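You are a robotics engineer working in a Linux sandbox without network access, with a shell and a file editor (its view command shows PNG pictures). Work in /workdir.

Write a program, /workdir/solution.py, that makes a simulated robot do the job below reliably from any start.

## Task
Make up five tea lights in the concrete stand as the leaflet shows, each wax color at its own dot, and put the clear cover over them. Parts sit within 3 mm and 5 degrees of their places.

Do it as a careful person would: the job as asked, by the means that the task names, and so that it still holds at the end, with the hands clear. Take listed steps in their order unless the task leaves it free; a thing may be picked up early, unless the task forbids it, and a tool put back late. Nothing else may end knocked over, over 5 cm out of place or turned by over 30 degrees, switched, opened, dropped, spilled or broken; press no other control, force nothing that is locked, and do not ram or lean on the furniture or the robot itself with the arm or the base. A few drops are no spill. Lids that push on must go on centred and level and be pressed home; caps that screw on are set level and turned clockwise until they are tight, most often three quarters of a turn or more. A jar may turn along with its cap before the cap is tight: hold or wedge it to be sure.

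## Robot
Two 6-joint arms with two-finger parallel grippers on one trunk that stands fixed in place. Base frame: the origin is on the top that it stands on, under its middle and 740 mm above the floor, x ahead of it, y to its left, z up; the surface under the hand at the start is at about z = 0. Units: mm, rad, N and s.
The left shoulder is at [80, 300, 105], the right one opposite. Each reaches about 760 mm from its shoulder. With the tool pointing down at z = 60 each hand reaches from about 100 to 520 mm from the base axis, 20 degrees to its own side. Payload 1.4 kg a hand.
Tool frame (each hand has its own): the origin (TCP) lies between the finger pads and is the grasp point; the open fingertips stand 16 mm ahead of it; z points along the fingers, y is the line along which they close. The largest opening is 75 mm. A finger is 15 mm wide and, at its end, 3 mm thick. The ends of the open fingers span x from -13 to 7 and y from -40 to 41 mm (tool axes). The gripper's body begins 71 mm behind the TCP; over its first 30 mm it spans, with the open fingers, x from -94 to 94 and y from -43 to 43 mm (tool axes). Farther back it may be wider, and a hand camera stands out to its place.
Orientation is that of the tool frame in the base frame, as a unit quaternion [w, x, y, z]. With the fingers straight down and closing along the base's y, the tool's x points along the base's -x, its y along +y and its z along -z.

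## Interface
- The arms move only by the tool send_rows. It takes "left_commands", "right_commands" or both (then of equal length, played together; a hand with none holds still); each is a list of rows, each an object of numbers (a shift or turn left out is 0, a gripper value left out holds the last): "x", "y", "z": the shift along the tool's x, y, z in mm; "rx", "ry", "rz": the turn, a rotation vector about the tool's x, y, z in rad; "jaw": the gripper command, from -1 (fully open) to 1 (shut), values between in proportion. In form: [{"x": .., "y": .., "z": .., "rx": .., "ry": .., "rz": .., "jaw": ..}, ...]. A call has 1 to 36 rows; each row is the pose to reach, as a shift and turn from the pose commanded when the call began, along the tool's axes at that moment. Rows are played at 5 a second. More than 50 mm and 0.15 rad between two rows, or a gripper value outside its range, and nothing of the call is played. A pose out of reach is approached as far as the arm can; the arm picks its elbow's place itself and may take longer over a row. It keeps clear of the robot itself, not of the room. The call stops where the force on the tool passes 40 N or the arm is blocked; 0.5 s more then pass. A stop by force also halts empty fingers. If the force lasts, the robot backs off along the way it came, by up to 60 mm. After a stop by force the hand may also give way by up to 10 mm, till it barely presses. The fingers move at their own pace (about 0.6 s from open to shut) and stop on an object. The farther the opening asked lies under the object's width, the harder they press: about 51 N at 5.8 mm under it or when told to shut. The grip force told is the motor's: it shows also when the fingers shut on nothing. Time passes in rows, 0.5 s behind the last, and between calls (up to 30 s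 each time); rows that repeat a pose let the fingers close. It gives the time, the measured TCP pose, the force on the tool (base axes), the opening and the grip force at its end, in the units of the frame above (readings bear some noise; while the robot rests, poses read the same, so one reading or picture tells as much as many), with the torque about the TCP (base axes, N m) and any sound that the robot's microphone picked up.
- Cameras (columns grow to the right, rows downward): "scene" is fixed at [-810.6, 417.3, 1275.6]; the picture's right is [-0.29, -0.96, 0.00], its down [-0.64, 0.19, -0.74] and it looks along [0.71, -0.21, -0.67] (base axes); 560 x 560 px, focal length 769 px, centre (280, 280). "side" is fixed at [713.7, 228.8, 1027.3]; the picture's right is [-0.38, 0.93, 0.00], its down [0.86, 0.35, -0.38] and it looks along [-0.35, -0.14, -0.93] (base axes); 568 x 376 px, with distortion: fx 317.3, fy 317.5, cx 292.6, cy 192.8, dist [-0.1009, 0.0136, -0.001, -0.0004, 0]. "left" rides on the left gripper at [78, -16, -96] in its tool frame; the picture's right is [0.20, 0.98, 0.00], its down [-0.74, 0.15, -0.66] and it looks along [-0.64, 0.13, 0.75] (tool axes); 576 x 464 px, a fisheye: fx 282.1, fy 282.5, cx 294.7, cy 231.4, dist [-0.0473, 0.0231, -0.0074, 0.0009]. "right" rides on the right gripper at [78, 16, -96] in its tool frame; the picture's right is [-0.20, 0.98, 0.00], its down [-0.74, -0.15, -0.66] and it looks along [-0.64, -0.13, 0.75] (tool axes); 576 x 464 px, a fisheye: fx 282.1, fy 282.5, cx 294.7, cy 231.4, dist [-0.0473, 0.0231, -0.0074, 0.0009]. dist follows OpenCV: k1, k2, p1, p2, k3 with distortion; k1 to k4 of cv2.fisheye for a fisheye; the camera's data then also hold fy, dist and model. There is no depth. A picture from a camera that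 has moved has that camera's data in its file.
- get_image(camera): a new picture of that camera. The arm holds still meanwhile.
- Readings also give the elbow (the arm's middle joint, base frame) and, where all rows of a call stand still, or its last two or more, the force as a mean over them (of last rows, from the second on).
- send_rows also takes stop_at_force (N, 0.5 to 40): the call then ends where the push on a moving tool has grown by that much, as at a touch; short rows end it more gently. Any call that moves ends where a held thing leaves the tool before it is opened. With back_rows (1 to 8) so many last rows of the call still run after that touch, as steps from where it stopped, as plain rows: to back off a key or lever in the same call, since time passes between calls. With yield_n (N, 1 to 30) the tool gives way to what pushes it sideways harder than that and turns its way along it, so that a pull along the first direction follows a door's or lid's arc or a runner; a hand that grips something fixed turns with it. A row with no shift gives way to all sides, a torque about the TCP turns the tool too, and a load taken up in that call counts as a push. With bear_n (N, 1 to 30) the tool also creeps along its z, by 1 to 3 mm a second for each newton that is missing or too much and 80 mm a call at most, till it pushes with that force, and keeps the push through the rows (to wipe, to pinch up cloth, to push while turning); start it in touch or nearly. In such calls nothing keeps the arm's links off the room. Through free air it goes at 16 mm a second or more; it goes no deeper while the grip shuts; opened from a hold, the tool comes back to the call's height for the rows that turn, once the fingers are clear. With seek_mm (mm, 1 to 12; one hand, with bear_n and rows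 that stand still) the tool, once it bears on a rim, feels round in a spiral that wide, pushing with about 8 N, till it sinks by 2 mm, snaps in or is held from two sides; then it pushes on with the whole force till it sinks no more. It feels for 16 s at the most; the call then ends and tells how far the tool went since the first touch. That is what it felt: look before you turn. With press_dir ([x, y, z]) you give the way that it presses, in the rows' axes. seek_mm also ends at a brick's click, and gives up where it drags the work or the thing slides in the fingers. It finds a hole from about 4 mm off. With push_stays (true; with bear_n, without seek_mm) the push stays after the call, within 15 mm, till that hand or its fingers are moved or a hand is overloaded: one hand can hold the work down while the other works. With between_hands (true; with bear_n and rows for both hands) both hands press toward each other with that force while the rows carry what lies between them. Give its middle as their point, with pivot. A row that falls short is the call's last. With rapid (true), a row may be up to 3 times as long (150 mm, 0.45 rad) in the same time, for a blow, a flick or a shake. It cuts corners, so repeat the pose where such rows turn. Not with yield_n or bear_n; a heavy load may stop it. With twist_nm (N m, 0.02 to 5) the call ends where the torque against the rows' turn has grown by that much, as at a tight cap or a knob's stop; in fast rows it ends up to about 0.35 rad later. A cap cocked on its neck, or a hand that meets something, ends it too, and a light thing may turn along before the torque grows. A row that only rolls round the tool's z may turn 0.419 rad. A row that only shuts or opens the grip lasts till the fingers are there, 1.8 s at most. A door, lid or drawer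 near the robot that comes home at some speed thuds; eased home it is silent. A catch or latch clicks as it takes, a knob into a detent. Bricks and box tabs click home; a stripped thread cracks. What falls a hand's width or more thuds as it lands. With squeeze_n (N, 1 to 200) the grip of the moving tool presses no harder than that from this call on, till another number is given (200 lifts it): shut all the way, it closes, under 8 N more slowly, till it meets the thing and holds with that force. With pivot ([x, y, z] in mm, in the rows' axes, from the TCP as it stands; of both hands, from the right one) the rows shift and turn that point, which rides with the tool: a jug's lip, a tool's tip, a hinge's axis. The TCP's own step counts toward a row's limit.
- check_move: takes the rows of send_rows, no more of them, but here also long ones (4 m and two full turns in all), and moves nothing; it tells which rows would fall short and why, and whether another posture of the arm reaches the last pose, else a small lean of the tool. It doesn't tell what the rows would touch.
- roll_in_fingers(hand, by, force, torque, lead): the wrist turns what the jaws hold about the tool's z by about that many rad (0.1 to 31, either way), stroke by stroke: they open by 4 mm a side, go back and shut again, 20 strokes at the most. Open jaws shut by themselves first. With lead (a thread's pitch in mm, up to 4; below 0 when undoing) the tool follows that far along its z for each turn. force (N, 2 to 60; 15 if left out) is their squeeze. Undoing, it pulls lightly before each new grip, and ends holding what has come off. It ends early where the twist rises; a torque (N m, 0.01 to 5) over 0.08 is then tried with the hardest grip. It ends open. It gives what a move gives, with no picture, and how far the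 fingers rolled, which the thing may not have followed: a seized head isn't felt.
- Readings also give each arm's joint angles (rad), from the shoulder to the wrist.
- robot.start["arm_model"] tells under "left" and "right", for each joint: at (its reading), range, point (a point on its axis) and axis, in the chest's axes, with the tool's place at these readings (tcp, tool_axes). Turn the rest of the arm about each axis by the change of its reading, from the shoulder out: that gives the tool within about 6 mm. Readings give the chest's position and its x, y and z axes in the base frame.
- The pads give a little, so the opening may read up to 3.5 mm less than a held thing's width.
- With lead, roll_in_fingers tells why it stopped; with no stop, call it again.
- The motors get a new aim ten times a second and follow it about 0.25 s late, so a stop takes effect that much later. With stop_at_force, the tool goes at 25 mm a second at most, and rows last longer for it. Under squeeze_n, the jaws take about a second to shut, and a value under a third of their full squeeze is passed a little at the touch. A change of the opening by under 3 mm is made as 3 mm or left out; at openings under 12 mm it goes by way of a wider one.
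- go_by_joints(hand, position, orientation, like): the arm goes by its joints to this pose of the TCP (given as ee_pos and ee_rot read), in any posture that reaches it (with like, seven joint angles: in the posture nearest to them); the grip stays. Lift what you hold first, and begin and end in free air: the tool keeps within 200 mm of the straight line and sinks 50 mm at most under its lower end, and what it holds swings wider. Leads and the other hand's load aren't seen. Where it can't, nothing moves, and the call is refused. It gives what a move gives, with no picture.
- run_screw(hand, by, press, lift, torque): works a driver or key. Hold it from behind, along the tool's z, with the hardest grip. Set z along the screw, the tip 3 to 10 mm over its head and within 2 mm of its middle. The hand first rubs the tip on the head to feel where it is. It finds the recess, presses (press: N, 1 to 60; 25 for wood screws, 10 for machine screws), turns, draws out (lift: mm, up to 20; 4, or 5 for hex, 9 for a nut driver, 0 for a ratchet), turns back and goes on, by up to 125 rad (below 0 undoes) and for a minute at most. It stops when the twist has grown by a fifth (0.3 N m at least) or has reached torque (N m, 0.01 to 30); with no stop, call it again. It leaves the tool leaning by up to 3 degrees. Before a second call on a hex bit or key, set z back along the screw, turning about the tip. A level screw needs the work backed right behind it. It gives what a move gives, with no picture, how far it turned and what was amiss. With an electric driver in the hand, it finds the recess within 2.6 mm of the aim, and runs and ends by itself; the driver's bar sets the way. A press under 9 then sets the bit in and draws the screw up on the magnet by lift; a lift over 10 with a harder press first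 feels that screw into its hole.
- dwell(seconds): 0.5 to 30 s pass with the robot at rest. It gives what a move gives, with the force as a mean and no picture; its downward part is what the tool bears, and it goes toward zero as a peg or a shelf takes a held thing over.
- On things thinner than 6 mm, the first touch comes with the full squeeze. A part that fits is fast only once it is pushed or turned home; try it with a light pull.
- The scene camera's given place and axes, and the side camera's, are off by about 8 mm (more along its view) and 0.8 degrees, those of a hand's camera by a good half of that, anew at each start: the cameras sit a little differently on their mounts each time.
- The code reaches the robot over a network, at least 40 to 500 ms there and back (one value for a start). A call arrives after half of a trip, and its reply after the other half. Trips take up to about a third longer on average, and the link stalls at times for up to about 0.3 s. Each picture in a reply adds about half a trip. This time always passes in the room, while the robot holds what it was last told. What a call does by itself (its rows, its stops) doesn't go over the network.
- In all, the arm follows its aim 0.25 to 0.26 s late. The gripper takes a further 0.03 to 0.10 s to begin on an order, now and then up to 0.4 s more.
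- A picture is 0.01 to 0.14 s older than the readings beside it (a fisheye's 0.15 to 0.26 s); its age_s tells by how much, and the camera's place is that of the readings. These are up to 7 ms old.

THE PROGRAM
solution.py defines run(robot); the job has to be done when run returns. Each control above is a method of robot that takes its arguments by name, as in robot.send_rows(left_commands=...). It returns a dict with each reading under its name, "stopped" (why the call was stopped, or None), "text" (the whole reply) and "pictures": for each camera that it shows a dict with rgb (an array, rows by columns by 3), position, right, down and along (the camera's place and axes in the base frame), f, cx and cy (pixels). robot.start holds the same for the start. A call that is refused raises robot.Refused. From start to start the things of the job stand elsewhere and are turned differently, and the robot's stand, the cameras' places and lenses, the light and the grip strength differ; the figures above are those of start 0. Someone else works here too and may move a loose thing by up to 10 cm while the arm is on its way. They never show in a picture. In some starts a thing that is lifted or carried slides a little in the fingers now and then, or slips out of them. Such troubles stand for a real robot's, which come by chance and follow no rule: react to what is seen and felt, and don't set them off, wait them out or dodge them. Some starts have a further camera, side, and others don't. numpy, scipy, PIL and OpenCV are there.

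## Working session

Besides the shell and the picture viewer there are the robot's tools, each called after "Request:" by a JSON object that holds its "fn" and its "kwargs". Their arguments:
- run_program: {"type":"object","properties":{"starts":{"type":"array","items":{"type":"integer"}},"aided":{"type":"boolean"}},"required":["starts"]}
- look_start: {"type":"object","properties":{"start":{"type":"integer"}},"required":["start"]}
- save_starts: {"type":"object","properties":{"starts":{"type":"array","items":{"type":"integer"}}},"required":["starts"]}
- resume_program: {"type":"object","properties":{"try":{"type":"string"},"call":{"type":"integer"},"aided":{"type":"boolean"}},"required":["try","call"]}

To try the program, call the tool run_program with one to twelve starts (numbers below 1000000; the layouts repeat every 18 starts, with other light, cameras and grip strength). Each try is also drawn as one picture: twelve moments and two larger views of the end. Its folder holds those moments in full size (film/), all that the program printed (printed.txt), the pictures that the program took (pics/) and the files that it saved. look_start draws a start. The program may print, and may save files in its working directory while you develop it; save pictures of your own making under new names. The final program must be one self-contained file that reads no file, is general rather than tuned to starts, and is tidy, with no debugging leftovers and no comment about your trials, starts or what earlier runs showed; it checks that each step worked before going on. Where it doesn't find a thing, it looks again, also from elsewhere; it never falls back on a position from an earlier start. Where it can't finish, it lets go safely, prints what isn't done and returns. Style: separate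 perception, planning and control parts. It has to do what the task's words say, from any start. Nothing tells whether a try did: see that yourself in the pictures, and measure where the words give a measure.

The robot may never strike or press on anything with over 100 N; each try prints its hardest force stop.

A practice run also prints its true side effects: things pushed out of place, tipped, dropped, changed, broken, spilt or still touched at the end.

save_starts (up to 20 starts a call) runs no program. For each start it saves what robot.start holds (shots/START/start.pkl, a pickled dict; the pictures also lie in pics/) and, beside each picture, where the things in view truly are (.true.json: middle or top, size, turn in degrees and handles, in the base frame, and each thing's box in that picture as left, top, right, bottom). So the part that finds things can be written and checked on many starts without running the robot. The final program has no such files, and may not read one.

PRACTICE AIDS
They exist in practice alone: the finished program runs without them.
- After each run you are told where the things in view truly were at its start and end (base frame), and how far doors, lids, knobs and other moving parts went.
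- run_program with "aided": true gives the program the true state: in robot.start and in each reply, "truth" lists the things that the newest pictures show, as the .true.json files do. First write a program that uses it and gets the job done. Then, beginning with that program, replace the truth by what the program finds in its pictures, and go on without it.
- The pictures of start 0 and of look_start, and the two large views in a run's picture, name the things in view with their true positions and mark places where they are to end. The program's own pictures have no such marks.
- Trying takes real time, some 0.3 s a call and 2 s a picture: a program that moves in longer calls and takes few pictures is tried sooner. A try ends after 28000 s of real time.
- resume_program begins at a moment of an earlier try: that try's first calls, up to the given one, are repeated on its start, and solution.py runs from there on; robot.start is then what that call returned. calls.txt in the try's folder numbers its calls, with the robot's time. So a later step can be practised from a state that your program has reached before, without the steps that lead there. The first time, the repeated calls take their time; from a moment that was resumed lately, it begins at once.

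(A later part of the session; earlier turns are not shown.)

```bash
cd /workdir; cat src/s1_geometry.py src/s2_pictures.py
```

```text
"""Make up five tea lights in the concrete stand and put the clear cover over them.

The parts go in as the leaflet shows: cups, wicks, wax blanks, cover. The file has five parts:
geometry, perception, planning, control and the job. Units are mm, rad, N and s. Places are in
the base frame, with the table top at z = 0.
"""
import itertools
from collections import Counter
from dataclasses import dataclass, field
from functools import cached_property

import cv2
import numpy as np
from scipy.ndimage import gaussian_filter1d
from scipy.optimize import linear_sum_assignment
from scipy.spatial.transform import Rotation

# ======================================================================================
# Geometry: sizes, frames, arm kinematics and cameras
# ======================================================================================

HANDS = ("left", "right")
UP = np.array([0.0, 0.0, 1.0])

RADIUS = {"cup": 20.0, "wick": 7.0, "wax": 17.5}
HEIGHT = {"cup": 22.0, "wick": 31.0, "wax": 20.0, "stand": 18.0, "cover": 42.0}
OUTLINE = np.array([126.0, 29.0])  # half length and width of the stand's foot and of the cover
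BLOCK = np.array([123.3, 26.4])  # the same of the raised block that the cover goes over
LEDGE = 10.0  # height of the pockets' floors and of the ledge that the cover rests on
SEAT_HEIGHT = {"cup": LEDGE, "wick": 12.0, "wax": 13.0, "cover": LEDGE}  # where each part's foot comes to rest
POCKETS = 48.0 * np.arange(-2, 3)
POCKET_RADIUS = 20.8
DOT_RADIUS = 10.5
LEAFLET_WIDTH = 420.0
LEAFLET = np.array([[0.0, -96.5, 0.0], [0.0, 55.0, 265.0], [0.0, 96.5, 0.0]])  # side view: foot, top, rear
POLE = np.array([[0.0, 0.0, 60.0], [-150.0, 0.0, 520.0], [-110.0, 0.0, 640.0]])  # the mast between the arms
HUES = {"pink": 346.0, "yellow": 46.0, "green": 108.0, "blue": 211.0, "purple": 271.0}

ARM_BASE = {"left": np.array([60.0, 300.0, 0.0]), "right": np.array([60.0, -300.0, 0.0])}
UPPER_ARM = 264.0
FOREARM = np.array([-60.0, 0.0, 245.0])
WRIST = 74.0
WRIST_TO_TCP = np.array([44.0, 0.0, 166.3])
JOINT_RANGE = np.array([[-2.3, 2.3], [-1.45, 2.0], [0.27, 2.95], [-1.5, 1.5], [-1.4, 1.4], [-2.0, 2.0]])
FULL_OPENING = 75.0
FINGERTIP = 16.0
# A finger's outline in the tool frame, y counted outward from its pad: back edge, tip, front edge.
FINGER = np.array([[-71.8, 3.5, -56.8], [-7.5, -0.2, 14.7], [3.4, 0.3, 16.2], [4.9, 2.6, 16.7],
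                   [5.0, 7.5, -11.2], [4.5, 23.9, -49.2], [0.6, 27.4, -57.7]])


def turn(axis, angle):
    """Rotation about coordinate axis 0, 1 or 2; the angle may be an array."""
    angle = np.asarray(angle, float)
    rot = np.zeros(angle.shape + (3, 3))
    i, j = (axis + 1) % 3, (axis + 2) % 3
    rot[..., axis, axis] = 1.0
    rot[..., i, i] = rot[..., j, j] = np.cos(angle)
    rot[..., j, i] = np.sin(angle)
    rot[..., i, j] = -rot[..., j, i]
    return rot


def from_rotvec(vector):
    return cv2.Rodrigues(np.asarray(vector, float))[0]


def to_rotvec(rot):
    return Rotation.from_matrix(rot).as_rotvec()


def norm(vectors):
    return np.linalg.norm(vectors, axis=-1)


def unit(vectors):
    return vectors / (norm(vectors)[..., None] + 1e-12)


def wrap(angle, period=2 * np.pi):
    return (angle + period / 2) % period - period / 2


def heading(angle):
    return np.stack([np.cos(angle), np.sin(angle), np.zeros(np.shape(angle))], -1)


def at_height(point, z):
    return np.array([point[0], point[1], z], float)


def bearing(hand, point):
    """Direction and distance of a point from an arm's base."""
    x, y = np.asarray(point)[:2] - ARM_BASE[hand][:2]
    return np.arctan2(y, x), np.hypot(x, y)


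class Pose:
    """A frame: origin p and axes R. `a @ b` chains frames, `a(points)` maps points out of one."""

    def __init__(self, p=(0.0, 0.0, 0.0), R=None):
        self.p = np.array(p, float)
        self.R = np.eye(3) if R is None else R

    def __call__(self, points):
        return np.asarray(points, float) @ self.R.T + self.p

    def __matmul__(self, other):
        return Pose(self(other.p), self.R @ other.R)

    def local(self, points):
        return (np.asarray(points, float) - self.p) @ self.R

    def inverse(self):
        return Pose(-self.p @ self.R, self.R.T)

    def shifted(self, shift):
        return Pose(self.p + shift, self.R)

    def nudged(self, step):
        """Shifted by step[:3] and turned about its origin by step[3:]."""
        return Pose(self.p + step[:3], from_rotvec(step[3:]) @ self.R)

    def __getitem__(self, index):
        return Pose(self.p[index], self.R[index])

    def step_to(self, other):
        return np.r_[other.p - self.p, to_rotvec(other.R @ self.R.T)]

    @property
    def yaw(self):
        return np.arctan2(self.R[1, 0], self.R[0, 0])


def batch(poses):
    return Pose([pose.p for pose in poses], np.array([pose.R for pose in poses]))


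def on_table(x, y, yaw=0.0):
    return Pose((x, y, 0.0), turn(2, yaw))


def tool_axes(yaw, pitch=0.0):
    """Fingers down, closing level and across `yaw`, their tips leaning by `pitch` toward `yaw`."""
    return turn(2, yaw) @ turn(1, np.pi - pitch)


def link_frames(hand, q):
    """Origins and axes at shoulder, elbow, wrist pitch joint, wrist centre and TCP.

    The joints are base, shoulder, elbow, wrist pitch, wrist yaw and roll; q may be a batch.
    """
    q = np.asarray(q, float)
    column = turn(2, q[..., 0])
    upper = column @ turn(1, q[..., 1])
    fore = upper @ turn(1, q[..., 2])
    wrist = fore @ turn(1, q[..., 3])
    tool = wrist @ turn(0, q[..., 4]) @ turn(2, q[..., 5])
    shoulder = ARM_BASE[hand] + column @ [20.0, 0.0, 105.0]
    elbow = shoulder + UPPER_ARM * upper[..., 2]
    pitch_joint = elbow + fore @ FOREARM
    centre = pitch_joint + WRIST * wrist[..., 2]
    tcp = centre + tool @ WRIST_TO_TCP
    return (shoulder, elbow, pitch_joint, centre, tcp), (upper, fore, wrist, wrist, tool)


def forward(hand, q):
    origins, axes = link_frames(hand, q)
    return Pose(origins[-1], axes[-1])


def inverse(hand, pose):
    """Joint angles for a TCP pose or a batch of them, elbow up. Out of reach, the elbow comes out straight."""
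    x, y, z = np.moveaxis(pose.p - pose.R @ WRIST_TO_TCP - ARM_BASE[hand], -1, 0)
    base = np.arctan2(y, x)
    axes = turn(2, -base) @ pose.R
    side = -np.arcsin(np.clip(axes[..., 1, 2], -1.0, 1.0))
    slope = np.arctan2(axes[..., 0, 2], axes[..., 2, 2]) % (2 * np.pi)
    rest = turn(0, -side) @ turn(1, -slope) @ axes
    out = np.hypot(x, y) - 20.0 - WRIST * np.sin(slope)
    rise = z - 105.0 - WRIST * np.cos(slope)
    fore = norm(FOREARM)
    bend = np.arccos(np.clip((out**2 + rise**2 - UPPER_ARM**2 - fore**2) / (2 * UPPER_ARM * fore), -1.0, 1.0))
    shoulder = np.arctan2(out, rise) - np.arctan2(fore * np.sin(bend), UPPER_ARM + fore * np.cos(bend))
    elbow = bend + np.arctan2(-FOREARM[0], FOREARM[2])
    roll = np.arctan2(rest[..., 1, 0], rest[..., 0, 0])
    return np.stack([base, shoulder, elbow, slope - shoulder - elbow, side, roll], -1)


def joint_margin(q):
    return np.minimum(q - JOINT_RANGE[:, 0], JOINT_RANGE[:, 1] - q).min(-1)


def gravity_torques(hand, q):
    """Rough weight torques (N m) on shoulder, elbow, wrist pitch and wrist yaw."""
    (shoulder, elbow, pitch_joint, centre, _), (upper, _, wrist, _, tool) = link_frames(hand, q)
    masses = [(1.5, (shoulder + elbow) / 2), (1.0, (elbow + pitch_joint) / 2), (0.9, centre),
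              (0.6, centre + 70.0 * tool[..., 2])]
    joints = [(shoulder, upper[..., 1]), (elbow, upper[..., 1]), (pitch_joint, upper[..., 1]), (centre, wrist[..., 0])]
    torques = []
    for first, (origin, axis) in enumerate(joints):
        lever = sum(mass * (place - origin) for mass, place in masses[first:])
        torques.append(9.81e-3 * (lever[..., 0] * axis[..., 1] - lever[..., 1] * axis[..., 0]))
    return np.stack(torques, -1)


def arm_spheres(hand, q):
    """Centres and radii of spheres that cover the arm from the shoulder to the gripper's neck."""
    (shoulder, elbow, pitch_joint, centre, _), (_, fore, wrist, _, tool) = link_frames(hand, q)
    knuckle = elbow + FOREARM[0] * fore[..., 0]
    spheres = [(shoulder + t * (elbow - shoulder), 42.0) for t in np.linspace(0.2, 1.0, 5)]
    spheres += [(knuckle + t * (pitch_joint - knuckle), 42.0) for t in np.linspace(0.0, 1.0, 6)]
    spheres += [(centre - 58.0 * wrist[..., 0], 42.0), (centre, 40.0), (centre + 45.0 * tool[..., 2], 38.0)]
    return np.stack([place for place, _ in spheres], -2), np.array([radius for _, radius in spheres])


def gripper_spheres(hand, opening):
    """Centres (tool frame) and radii of spheres that cover fingers, gripper body and camera."""
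    finger = [(3, 1.5, 14, 2), (-6, 1.5, 14, 2), (2, 2.5, 6, 3), (-12, 2.5, 6, 3), (1, 4, -4, 4), (-10, 4, -4, 4),
              (-20, 4, -4, 4), (-2, 7, -17, 7), (-15, 7, -17, 7), (-29, 7, -17, 7), (-6, 11, -35, 11),
              (-25, 10, -36, 10), (-46, 9, -36, 9), (-8, 15, -56, 15), (-35, 14, -56, 14), (-62, 14, -57, 13),
              (-82, 14, -58, 13)]
    spheres = [(x, sign * (y + opening / 2), z, r) for sign in (-1, 1) for x, y, z, r in finger]
    spheres += [(x, y, -78, 22) for x in (-76, -44, -12) for y in (-26, 26)] + [(-82, 0, -98, 22)]
    side = -16.0 if hand == "left" else 16.0
    spheres += [(84, side, -103, 19), (55, 0.8 * side, -110, 10), (25, 0.6 * side, -116, 10)]
    spheres = np.array(spheres, float)
    return spheres[:, :3], spheres[:, 3]


def robot_spheres(hand, q, opening=FULL_OPENING):
    """Centres and radii of spheres that cover a whole arm with its hand and its column."""
    arm, hand_shape = arm_spheres(hand, q), gripper_spheres(hand, opening)
    column = ARM_BASE[hand] + np.outer([30.0, 70.0, 105.0], UP)
    return np.vstack([arm[0], forward(hand, q)(hand_shape[0]), column]), np.r_[arm[1], hand_shape[1], 40.0, 40.0, 48.0]


def mast_spheres():
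    centres = np.vstack([np.linspace(POLE[0], POLE[1], 16), np.linspace(POLE[1], POLE[2], 5), 20.0 * UP])
    return centres, np.r_[np.full(len(centres) - 1, 40.0), 56.0]


def leaflet_distance(local):
    """Distance of points, given in the leaflet's frame, from the wedge that it fills."""
    foot, top, rear = LEAFLET
    front, back = (unit(np.cross([1.0, 0.0, 0.0], b - a)) for a, b in ((foot, top), (top, rear)))
    section = np.max([(local - foot) @ front, (local - rear) @ back, local[..., 2] - top[2], foot[1] - local[..., 1]], 0)
    return box_distance(np.stack([np.abs(local[..., 0]) - LEAFLET_WIDTH / 2, section], -1))


def box_distance(excess):
    """Signed distance from a box, given by how far a point lies beyond each pair of its faces."""
    return norm(np.maximum(excess, 0.0)) + np.minimum(excess.max(-1), 0.0)


class Camera:
    """A pinhole, radially distorted or fisheye camera at a pose."""

    def __init__(self, picture, pose=None):
        if pose is None:
            left, _, right = np.linalg.svd(np.array([picture["right"], picture["down"], picture["along"]], float).T)
            pose = Pose(picture["position"], left @ right)
        self.pose = pose
        self.focal = np.array([picture["f"], picture.get("fy", picture["f"])], float)
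        self.centre = np.array([picture["cx"], picture["cy"]], float)
        self.fisheye = picture.get("model") == "fisheye"
        self.dist = np.array(picture.get("dist", np.zeros(5)), float)
        if self.fisheye:
            self.focal, self.centre = self.focal + 0.45, self.centre + [0.85, 0.55]  # for where edges show in pixels

    def at(self, pose):
        moved = object.__new__(Camera)
        moved.__dict__.update(self.__dict__, pose=pose)
        return moved

    def _stretch(self, square):
        k = self.dist
        return 1 + square * (k[0] + square * (k[1] + square * (k[2] + square * k[3])))

    def pixels(self, local):
        """Pixels of points given in the camera's own frame."""
        x, y, z = local[..., 0], local[..., 1], local[..., 2]
        if self.fisheye:
            off = np.hypot(x, y) + 1e-9
            angle = np.minimum(np.arctan2(off, z), 1.8)
            scale = angle * self._stretch(angle**2) / off
            return np.stack([x * scale, y * scale], -1) * self.focal + self.centre
        z = np.maximum(z, 1e-3)
        x, y, k = x / z, y / z, self.dist
        square = np.minimum(x * x + y * y, 2.0)
        scale = 1 + square * (k[0] + square * (k[1] + square * k[4]))
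        return np.stack([x * scale + 2 * k[2] * x * y + k[3] * (square + 2 * x * x),
                         y * scale + 2 * k[3] * x * y + k[2] * (square + 2 * y * y)], -1) * self.focal + self.centre

    def project(self, points):
        return self.pixels(self.pose.local(points))

    def rays(self, pixels):
        """Unit directions of the fisheye camera's pixels."""
        flat = (np.asarray(pixels, float) - self.centre) / self.focal
        bent = norm(flat) + 1e-9
        angle = bent
        for _ in range(6):
            angle = bent / self._stretch(angle**2)
        return np.concatenate([flat * (np.sin(angle) / bent)[..., None], np.cos(angle)[..., None]], -1) @ self.pose.R.T

    def on_plane(self, pixels, z):
        rays = self.rays(pixels)
        return self.pose.p + rays * ((z - self.pose.p[2]) / np.minimum(rays[..., 2], -1e-3))[..., None]
from s1_geometry import *  # dev
# ======================================================================================
# Perception, part 1: pictures
# ======================================================================================

FISHEYE_RADIUS = 301.0


def polyline(corners, step, closed=False):
    """Points about `step` apart along a line through the corners."""
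    corners = np.asarray(corners, float)
    ends = np.roll(corners, -1, 0) if closed else corners[1:]
    return np.vstack([np.linspace(a, b, int(norm(b - a) / step) + 2)[:-1] for a, b in zip(corners, ends)])


def grid(*axes):
    return np.stack(np.meshgrid(*axes, indexing="ij"), -1)


class View:
    """A picture, its camera and a mask of the pixels that aren't known to be hidden."""

    def __init__(self, picture, camera):
        self.rgb = picture["rgb"].astype(np.float32)
        self.camera = camera
        self.clear = np.zeros(self.rgb.shape[:2], np.uint8)
        self.clear[2:-2, 2:-2] = 1
        if camera.fisheye:
            rows, columns = np.indices(self.clear.shape)
            self.clear[np.hypot(columns - camera.centre[0], rows - camera.centre[1]) > FISHEYE_RADIUS] = 0

    def hide_polygon(self, points, margin):
        corners = np.clip(self.camera.project(points), -3000, 3000).round().astype(np.int32)
        cv2.fillPoly(self.clear, [corners], 0)
        cv2.polylines(self.clear, [corners], True, 0, 2 * margin)

    def hide_spheres(self, centres, radii):
        local = self.camera.pose.local(centres)
        for place, pixel, radius in zip(local, self.camera.pixels(local), radii):
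            if place[2] > 20.0 and norm(place) > 1.5 * radius:
                size = 1.1 * self.camera.focal[0] * radius / (norm(place) if self.camera.fisheye else place[2])
                cv2.circle(self.clear, (int(pixel[0]), int(pixel[1])), int(size), 0, -1)

    def hide_leaflet(self, pose, margin):
        foot, top, _ = LEAFLET + [0.0, -margin, 0.0]
        side = np.array([LEAFLET_WIDTH / 2 + margin, 0.0, 0.0])
        points = pose(polyline([foot - side, foot + side, top + side, top - side], 15.0, True))
        local = self.camera.pose.local(points)
        if (local[:, 2] > -0.2 * norm(local)).sum() > 2:
            self.hide_polygon(points[local[:, 2] > -0.2 * norm(local)], 2)

    def hide_gripper(self, tool, opening, margin=3):
        """Masks the fingers and body of the hand that carries the camera."""
        for side in (-1, 1):
            finger = (FINGER + [0.0, opening / 2, 0.0]) * [1, side, 1]
            foot = [[0.0, side * (opening / 2 + 27.0), -75.0], [0.0, side * (opening / 2 - 2.0), -75.0]]
            self.hide_polygon(tool(polyline(np.vstack([finger, foot]), 15.0, True)), margin)
        body = [[-90, -52, -54], [-90, 52, -54], [8, 70, -58], [20, 90, -110], [30, 0, -190], [20, -90, -110], [8, -70, -58]]
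        self.hide_polygon(tool(polyline(body, 15.0, True)), margin)

    def colours(self, pixels, image=None):
        pixels = np.asarray(pixels, np.float32)
        image = self.rgb if image is None else image
        flat = pixels.reshape(-1, 2)
        width = 1024
        padded = np.zeros(((len(flat) // width + 1) * width, 2), np.float32)
        padded[:len(flat)] = flat
        padded = padded.reshape(-1, width, 2)
        found = cv2.remap(image, padded, None, cv2.INTER_LINEAR).reshape((-1,) + image.shape[2:])
        return found[:len(flat)].reshape(pixels.shape[:-1] + image.shape[2:])

    def shows(self, points):
        """Which points lie ahead of the camera and in clear parts of the picture."""
        local = self.camera.pose.local(points)
        return (self.colours(self.camera.pixels(local), self.clear) > 0) & (local[..., 2] > 1.0)

    @cached_property
    def well_clear(self):
        return cv2.erode(self.clear, np.ones((35, 35), np.uint8))

    @cached_property
    def table_colour(self):
        points = grid(np.arange(0.0, 750.0, 12.0), np.arange(-350.0, 560.0, 12.0), [0.0]).reshape(-1, 3)
        colours = self.colours(self.camera.project(points[self.shows(points)]))
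        grey = colours[(np.ptp(colours, axis=1) < 0.25 * colours.max(1)) & (colours.min(1) > 25.0)]
        return np.median(grey, 0) if len(grey) > 20 else np.full(3, 70.0)

    @cached_property
    def balanced(self):
        """The picture with the grey table made neutral."""
        return self.rgb * (self.table_colour.mean() / self.table_colour).astype(np.float32)

    @cached_property
    def layers(self):
        """Brightness and colourfulness."""
        return np.dstack([self.balanced.mean(2), np.ptp(self.balanced, axis=2)])

    @cached_property
    def slopes(self):
        """Gradients of the layers, flattened so that faint edges count nearly like strong ones."""
        rows, columns = np.gradient(cv2.GaussianBlur(self.layers, (0, 0), 1.1), axis=(0, 1))
        faint = 0.4 + 0.015 * cv2.GaussianBlur(self.layers[..., 0], (0, 0), 3.0)[..., None]
        size = (np.hypot(rows, columns) + faint) / np.maximum(self.clear[..., None], 1e-6)
        return np.dstack([columns / size, rows / size])[..., [0, 2, 1, 3]].astype(np.float32)


def find_leaflet(views, robot_points, guess=None):
    """Pose of the leaning leaflet, an obstacle: where its face best covers the paper in the views."""
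    foot, top, _ = LEAFLET
    across, up = grid(np.linspace(-0.6, 0.6, 24), np.linspace(-0.13, 1.13, 19)).reshape(-1, 2).T
    sheet = foot + up[:, None] * (top - foot) + across[:, None] * [LEAFLET_WIDTH, 0.0, 0.0]
    weights = np.where((np.abs(across) < 0.5) & (np.abs(up - 0.5) < 0.5), 1.0, -0.5)
    facing = unit(np.cross([1.0, 0.0, 0.0], top - foot))
    papers = []
    for view in views:
        relative = view.rgb / view.table_colour
        paper = (relative.min(2) > 1.45) & (np.ptp(relative, axis=2) < 0.3 * relative.max(2))
        paper = cv2.morphologyEx(paper.astype(np.uint8), cv2.MORPH_CLOSE, np.ones((7, 7), np.uint8))
        papers.append(cv2.GaussianBlur((paper - 0.55).astype(np.float32) * view.clear, (0, 0), 2.0))

    def scores(places, every=1):
        axes, origins = turn(2, places[:, 2]), places[:, None] * [1, 1, 0]
        points = sheet[::every] @ axes.transpose(0, 2, 1) + origins
        total = -50.0 * (leaflet_distance((robot_points - origins) @ axes).min(1) < 0.0)
        for view, paper in zip(views, papers):
            local = view.camera.pose.local(points)
            slant = (unit(view.camera.pose.p - points) * (axes @ facing)[:, None]).sum(-1)
            seen = view.colours(view.camera.pixels(local), paper) * (local[..., 2] > 1.0)
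            total += (seen * np.sqrt(np.clip(slant, 0.0, 1.0))) @ weights[::every] * every
        return total

    if guess is None:
        places = grid(np.arange(150.0, 900.0, 30.0), np.arange(-690.0, 700.0, 30.0), np.arange(0.0, 6.2, 0.2)).reshape(-1, 3)
        faces_work = (heading(places[:, 2] - np.pi / 2)[:, :2] * unit([300.0, 100.0] - places[:, :2])).sum(1) > 0.4
        places = places[faces_work]
        best = places[np.argsort(np.concatenate([scores(some, 5) for some in np.array_split(places, 20)]))[-12:]]
    else:
        best = np.array([[guess.p[0], guess.p[1], guess.yaw]])
    for step in (16.0, 16.0, 8.0, 8.0, 4.0, 4.0, 2.0):
        nearby = best[:, None] + grid(*[[-1, 0, 1]] * 3).reshape(-1, 3) * [step, step, step / 200.0]
        found = scores(nearby.reshape(-1, 3)).reshape(len(best), -1)
        best = nearby[np.arange(len(best)), found.argmax(1)]
    return on_table(*best[found.max(1).argmax()])
```

```bash
cd /workdir; cat src/s3_edges.py src/s3_find.py
```

```text
from s2_pictures import *  # dev
# ======================================================================================
# Perception, part 2: outlines of the parts, and their fit to the edges in a picture
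# ======================================================================================

BRIGHT, DARK, EITHER, COLOURED = range(4)  # how the inner side of an edge differs from the outer


@dataclass
class Outline:
    """Points on edges, in a thing's own frame. Seen from the camera, the inner side is on their left."""
    points: np.ndarray
    tangents: np.ndarray
    look: np.ndarray
    group: np.ndarray

    def __add__(self, other):
        return Outline(np.vstack([self.points, other.points]), np.vstack([self.tangents, other.tangents]),
                       np.r_[self.look, other.look], np.r_[self.group, other.group + self.group.max(initial=0) + 1])

    def __getitem__(self, chosen):
        return Outline(self.points[chosen], self.tangents[chosen], self.look[chosen], self.group[chosen])

    def __len__(self):
        return len(self.points)


def circle(centre, radius, look, count=40):
    angles = np.arange(count) * 2 * np.pi / count
    return Outline(centre + radius * heading(angles), heading(angles + np.pi / 2), np.full(count, look), np.zeros(count, int))


def lines(starts, ends, look, step, inset=2.0):
    """Straight edges, each a group of its own, leaving out `inset` at their ends."""
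    outline = circle(UP, 0.0, look, 0)
    for start, end in zip(np.asarray(starts, float), np.asarray(ends, float)):
        length = norm(end - start)
        if length > 2 * inset:
            count = int((length - 2 * inset) / step) + 1
            points = start + np.outer(inset + (np.arange(count) + 0.5) * (length - 2 * inset) / count, unit(end - start))
            outline += Outline(points, np.tile(unit(end - start), (count, 1)), np.full(count, look), np.zeros(count, int))
    return outline


def rectangle(half, z):
    return np.c_[np.array([[1, 1], [-1, 1], [-1, -1], [1, -1]]) * half, np.full(4, z)]


def silhouette(corners, eye):
    """Those corners of a convex body that bound it for an eye above it, in order."""
    cast = eye[:2] + (corners[:, :2] - eye[:2]) / np.maximum(eye[2] - corners[:, 2:], 1.0)
    return corners[cv2.convexHull((cast - cast.mean(0)).astype(np.float32), returnPoints=False).ravel()]


def unhidden(outline, eye, cylinders):
    """The part of an outline that no upright cylinder (x, y, top, radius) hides."""
    seen = np.ones(len(outline), bool)
    start = outline.points
    for *centre, top, radius in cylinders:
        way = ((eye - start) * (top - start[:, 2:]) / (eye[2] - start[:, 2:]))[:, :2]
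        share = np.clip(((centre - start[:, :2]) * way).sum(1) / ((way**2).sum(1) + 1e-9), 0.0, 1.0)
        seen &= (start[:, 2] >= top) | (norm(start[:, :2] + share[:, None] * way - centre) > radius)
    return outline[seen]


def part_outline(kind, eye):
    """The telling edges of a loose cup, wick or wax blank, where their rounded rims show them."""
    if kind == "cup":
        return circle(21.5 * UP, 20.75, BRIGHT)
    if kind == "wick":
        return unhidden(circle(0.6 * UP, 7.1, BRIGHT, 24), eye, [(0.0, 0.0, HEIGHT[kind], 2.0)])
    upper, lower = circle(18.8 * UP, 17.95, COLOURED), circle(UP, 17.7, COLOURED)
    facing = unit(lower.points[:, :2]) @ eye[:2] - RADIUS[kind]
    return upper[facing < 0.0] + lower[facing > 0.0] + circle(19.35 * UP, 2.0, DARK, 12)


def stand_outline(eye, filled):
    """The stand's rim and pockets; `filled` gives the height of what is in each pocket, or zero."""
    block, ledge = rectangle(BLOCK, HEIGHT["stand"]), rectangle(OUTLINE - 0.3, LEDGE - 0.3)
    outline = circle(UP, 0.0, BRIGHT, 0)
    for k in range(4):
        outward = unit(np.cross(block[k] - block[k - 1], UP))
        lean = (eye - block[k]) @ outward / (eye[2] - block[k, 2])
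        rim = ledge if -0.3 < lean < 0.05 else block
        if not 0.05 < lean < 0.2:
            outline += lines([rim[k - 1]], [rim[k]], BRIGHT, 3.0 if k % 2 == 0 else 4.5)
    for along, height in zip(POCKETS, filled):
        outline += circle([along, 0.0, HEIGHT["stand"] - 1.0], POCKET_RADIUS, DARK, 24)
        if not height:
            dot = circle([along, 0.0, LEDGE], DOT_RADIUS, COLOURED, 20)
            at_rim = dot.points + (eye - dot.points) * (HEIGHT["stand"] - LEDGE) / (eye[2] - LEDGE)
            outline += dot[norm(at_rim[:, :2] - [along, 0.0]) < POCKET_RADIUS - 2.5]
    hiding = [(along, 0.0, height, RADIUS["cup"] + 0.7) for along, height in zip(POCKETS, filled) if height]
    return unhidden(outline, eye, hiding)


def cover_outline(eye):
    """The clear cover shows sharp edges only where a wall faces the camera."""
    top = rectangle(OUTLINE - 0.3, HEIGHT["cover"])
    near = [k for k in range(4) if (eye - top[k]) @ unit(np.cross(top[k] - top[k - 1], UP)) > 0.12 * (eye[2] - top[k, 2])]
    return lines(np.roll(top, 1, 0)[near], top[near], BRIGHT, 3.0, 4.0)


def finger_outline(opening):
    one, other = ((FINGER + [0.0, opening / 2, 0.0]) * [1, side, 1] for side in (-1, 1))
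    one[0], other[0] = (0.7 * finger[0] + 0.3 * finger[1] for finger in (one, other))
    return lines(one[:-1], one[1:], DARK, 3.5, 0.9) + lines(other[1:], other[:-1], DARK, 3.5, 0.9)


@dataclass
class Fit:
    """A fitted pose, the edges that bear it out, and the shares of the outline seen and borne out."""
    pose: Pose
    outline: Outline
    pixels: np.ndarray
    normals: np.ndarray
    seen: float
    support: float


def projected(view, outline, pose):
    """An outline's pixels, its outward normals there and how the pixels move as the pose is nudged."""
    points = pose(outline.points)
    pixels = view.camera.project(points)
    shifts = np.stack([view.camera.project(points + 0.01 * axis) - pixels for axis in np.eye(3)], -1) / 0.01
    along = (shifts @ (outline.tangents @ pose.R.T)[..., None])[..., 0]
    turns = np.cross((points - pose.p)[:, None], shifts)
    return pixels, unit(along[:, ::-1] * [-1.0, 1.0]), np.concatenate([shifts, turns], -1)


def search(view, outline, pose, reach, swing=0.0):
    """The pose, shifted level by up to `reach` and turned by up to `swing`, that suits the edges best."""
    outline = outline[::len(outline) // 160 + 1]
    pixels, normals, moves = projected(view, outline, pose)
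    steps = [np.linspace(-limit, limit, 2 * min(int(limit * np.median(norm(moves[..., k])) / 1.6 + 0.9), most) + 1)
             for k, limit, most in ((0, reach, 25), (1, reach, 25), (5, swing, 8))]
    steps = grid(*steps).reshape(-1, 3)
    slopes = view.colours(pixels + np.einsum("npk,sk->snp", moves[..., [0, 1, 5]], steps), view.slopes)
    rise = (np.where((outline.look == COLOURED)[:, None], slopes[..., 2:], slopes[..., :2]) * normals).sum(-1)
    scores = np.where(outline.look == EITHER, np.abs(rise) ** 2, np.where(outline.look == DARK, rise, -rise)).mean(1)
    x, y, yaw = steps[scores.argmax()]
    return pose.nudged(np.array([x, y, 0.0, 0.0, 0.0, yaw]))


def edge_offsets(view, outline, pixels, normals, reach):
    """How far along each normal the strongest fitting edge lies, and which of them are distinct."""
    offsets = np.arange(-reach - 2.0, reach + 2.01, 0.5)
    along = np.linspace(-0.8, 0.8, 3)[:, None, None, None] * normals[:, None, ::-1] * [-1.0, 1.0]
    layers = view.colours(pixels[:, None] + offsets[:, None] * normals[:, None] + along, view.layers).mean(0)
    look = outline.look[:, None]
    rise = gaussian_filter1d(np.where(look == COLOURED, layers[..., 1], layers[..., 0]), 1.5, order=1)[:, 3:-3] * 2.0
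    strength = np.where(look == EITHER, np.abs(rise), np.where(look == DARK, rise, -rise))
    rows = np.arange(len(pixels))
    peak = strength[:, 1:-1].argmax(1) + 1
    before, at, after = (strength[rows, peak + k] for k in (-1, 0, 1))
    distinct = (at >= np.maximum(before, after)) & (at > 0.8 + 0.02 * layers[..., 0].mean(1))
    between = np.clip(0.25 * (before - after) / (before - 2 * at + after - 1e-6), -0.5, 0.5)
    return offsets[peak + 3] + between, distinct


def fit(view, outline, pose, spread, reaches=(3.0, 2.0, 1.5)):
    """Fits a pose that is near already; `spread` tells how free its three shifts and three turns are."""
    whole = max(len(outline), 1)
    outline = outline[view.shows(pose(outline.points))]
    if len(outline) < 6:
        return Fit(pose, outline[:0], np.zeros((0, 2)), np.zeros((0, 2)), 0.0, 0.0)
    step = np.zeros(6)
    for reach in reaches:
        pixels, normals, moves = projected(view, outline, pose.nudged(step))
        offsets, distinct = edge_offsets(view, outline, pixels, normals, reach)
        slopes = np.einsum("np,npk->nk", normals, moves)
        change = np.zeros(6)
        for scale in (reach / 2, reach / 3, 0.5):
            weights = distinct / (1 + ((offsets - slopes @ change) / scale) ** 2) / 0.7**2
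            change = np.linalg.solve(slopes.T @ (slopes * weights[:, None]) + np.diag(1 / np.square(spread)),
                                     slopes.T @ (weights * offsets) - step / np.square(spread))
        step = step + change
    good = distinct & (np.abs(offsets - slopes @ change) < 1.0)
    return Fit(pose.nudged(step), outline[good], (pixels + offsets[:, None] * normals)[good], normals[good],
               len(outline) / whole, good.mean())


def fit_fingers(view, tool, opening):
    """Fits the hand's own fingers, which show how its camera sits on it."""
    outline = finger_outline(opening)
    fits = [fit(view, outline, search(view, outline, tool.shifted(rise * UP), 14.0), [5.0] * 3 + [0.007] * 3)
            for rise in np.arange(-16.0, 16.1, 2.0)]
    return max(fits, key=lambda found: found.support)
from s3_edges import *  # dev
# ======================================================================================
# Perception, part 3: where in a picture there may be parts
# ======================================================================================


def hue_of(colours):
    """Hue in degrees and saturation."""
    hsv = cv2.cvtColor(np.asarray(colours, np.float32).reshape(-1, 1, 3), cv2.COLOR_RGB2HSV).reshape(np.shape(colours))
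    return hsv[..., 0], hsv[..., 1]


def colour_name(view, points):
    """Which of the wax colours most of the points show, or None."""
    points = points[view.shows(points)]
    if len(points) < 4:
        return None
    hue, saturation = hue_of(view.colours(view.camera.project(points), view.balanced))
    shares = {name: ((np.abs(wrap(hue - value, 360.0)) < 22.0) & (saturation > 0.17)).mean() for name, value in HUES.items()}
    name = max(shares, key=shares.get)
    return name if shares[name] > 0.7 else None


def is_grey(view, points, darkest):
    """Which points look like the table."""
    colours = view.colours(view.camera.project(points), view.balanced) / view.table_colour.mean()
    return (np.ptp(colours, axis=-1) < 0.25 * colours.max(-1)) & (colours.min(-1) > darkest) & (colours.max(-1) < 1.7)


def shows_well(view, camera, points):
    """Where small things would be found, by a camera that has the view's clear parts."""
    local = camera.pose.local(points)
    near = (norm(local) < 370.0) & (camera.pose.p[2] > 0.48 * norm(local)) & (local[..., 2] > 0.0)
    return near & (view.colours(camera.pixels(local), view.well_clear) > 0)


def overhead(view, height, step, centre=None, half=330.0):
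    """A level grid of points, their pixels, and which of them the view shows from well above."""
    eye = view.camera.pose.p
    centre = eye if centre is None else centre
    points = grid(*(np.arange(-half, half, step, dtype=np.float32) + np.float32(middle) for middle in centre[:2]), [height])[:, :, 0]
    local = view.camera.pose.local(points)
    pixels = view.camera.pixels(local)
    steep = eye[2] - height > 0.36 * norm(local)
    return points, pixels, steep & (local[..., 2] > 1.0) & (view.colours(pixels, view.clear) > 0)


def peaks(scores, least, apart):
    return (scores > least) & (scores >= cv2.dilate(scores, np.ones((apart, apart), np.uint8)))


def ring_places(view, kind):
    """Places where a bright circle of a cup's rim or a wick's disc may be."""
    step, height = (1.6, HEIGHT["cup"]) if kind == "cup" else (1.1, 0.6)
    points, pixels, shown = overhead(view, height, step, half=260 * step)
    brightness = cv2.GaussianBlur(view.colours(pixels, view.layers)[..., 0], (0, 0), 0.8)
    slopes = np.dstack(np.gradient(brightness))
    slopes *= (shown / (norm(slopes) + 0.4 + 0.02 * brightness))[..., None]
    offsets = grid(*[np.arange(-16, 17) * step] * 2)
    ring = np.exp(-((norm(offsets) - RADIUS[kind] - 0.5) / step) ** 2)
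    scores = -sum(cv2.filter2D(slopes[..., k], -1, ring * unit(offsets)[..., k] / ring.sum()) for k in range(2))
    return points[peaks(scores, 0.3, 11)] * [1, 1, 0]


def wax_places(view):
    """Places of coloured patches that are about as large as a wax blank."""
    hue, saturation = hue_of(cv2.GaussianBlur(view.balanced, (0, 0), 1.0))
    places = []
    for value in HUES.values():
        mask = (np.abs(wrap(hue - value, 360.0)) < 18.0) & (saturation > 0.2) & (view.layers[..., 1] > 14.0) & (view.clear > 0)
        _, _, stats, centres = cv2.connectedComponentsWithStats(mask.astype(np.uint8))
        for area, centre in zip(stats[1:, cv2.CC_STAT_AREA], centres[1:]):
            place = view.camera.on_plane(centre, HEIGHT["wax"] / 2)
            distance = norm(place - view.camera.pose.p)
            if distance < 480.0 and 14.0 < np.sqrt(area / np.pi) * distance / view.camera.focal[0] < 26.0:
                places.append(at_height(place, 0.0))
    return places


def stem_contrast(view, pose):
    """How much a wick's stem stands out from what is beside it, or None where the view can't tell."""
    stem = pose(np.outer(np.arange(6.0, 29.0, 1.5), UP))
    pixels = view.camera.project(stem)
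    off_disc = norm(view.camera.on_plane(pixels, pose.p[2]) - pose.p) > RADIUS["wick"] + 2.0
    chosen = off_disc & view.shows(stem)
    if chosen.sum() < 4:
        return None
    across = unit(pixels[-1] - pixels[0])[::-1] * [-1.0, 1.0]
    width = 1.5 + 2.0 * view.camera.focal[0] / norm(pose.p - view.camera.pose.p)
    offsets = np.arange(-2.0, 2.1, 0.5)[:, None] + [-width, 0.0, width]
    light = view.colours(pixels[chosen] + offsets[..., None, None] * across, view.layers)[..., 0]
    return np.median(light[:, 1] / np.maximum(light[:, 0], light[:, 2]), 1).max() - 1.0


def best_slab(points, evidence, step):
    """Pose and score of the stand-sized rectangle that best stands out in a map of evidence."""
    size = evidence.shape[0]
    inner, outer = (tuple(int(2 * (half + rim) / step) // 2 * 2 + 1 for half in OUTLINE[::-1]) for rim in (-2.0, 14.0))
    best = (-np.inf, None)
    for yaw in np.arange(0.0, 180.0, 3.0):
        turned = cv2.getRotationMatrix2D((size / 2, size / 2), -yaw, 1.0)
        image = cv2.warpAffine(evidence.astype(np.float32), turned, (size, size))
        within, around = (cv2.boxFilter(image, -1, box, normalize=False, borderType=cv2.BORDER_CONSTANT) for box in (inner, outer))
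        scores = within / np.prod(inner) - (around - within) / (np.prod(outer) - np.prod(inner))
        _, score, _, cell = cv2.minMaxLoc(scores)
        if score > best[0]:
            column, row = cv2.invertAffineTransform(turned) @ [*cell, 1.0]
            best = (score, on_table(*(points[0, 0, :2] + step * np.array([row, column])), np.radians(yaw)))
    return best[::-1]


def stand_place(view):
    """The likeliest pose of the pale stand in a view."""
    points, pixels, shown = overhead(view, HEIGHT["stand"] - 2.0, 3.0, half=420.0)
    pale = view.colours(pixels, view.balanced).max(-1) / view.table_colour.mean()
    return best_slab(points, shown * np.clip((pale - 1.45) * 3.0, -1.0, 1.0), 3.0)


def cover_place(views, centre, half):
    """The likeliest pose of the cover, by the blue-green tint that it gives the table in several views."""
    total = weight = 0.0
    for view in views:
        points, pixels, shown = overhead(view, HEIGHT["cover"] / 2, 3.0, centre, half)
        colours = view.colours(pixels, cv2.GaussianBlur(view.rgb, (0, 0), 1.5)) + 4.0
        tint = np.log(colours[..., 1:].mean(-1) / colours[..., 0])
        light = colours.mean(-1) / view.table_colour.mean()
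        shown &= (light > 0.5) & (light < 1.8) & (np.ptp(colours, axis=-1) < 0.25 * colours.max(-1))
        if shown.sum() > 500:
            nearness = shown * (200.0 / norm(points - view.camera.pose.p)) ** 2
            total = total + nearness * np.clip((tint - np.median(tint[shown])) / 0.04, -0.5, 1.0)
            weight = weight + nearness
    if np.isscalar(total):
        return None, 0.0
    return best_slab(points, total / (weight + 0.1), 3.0)
```

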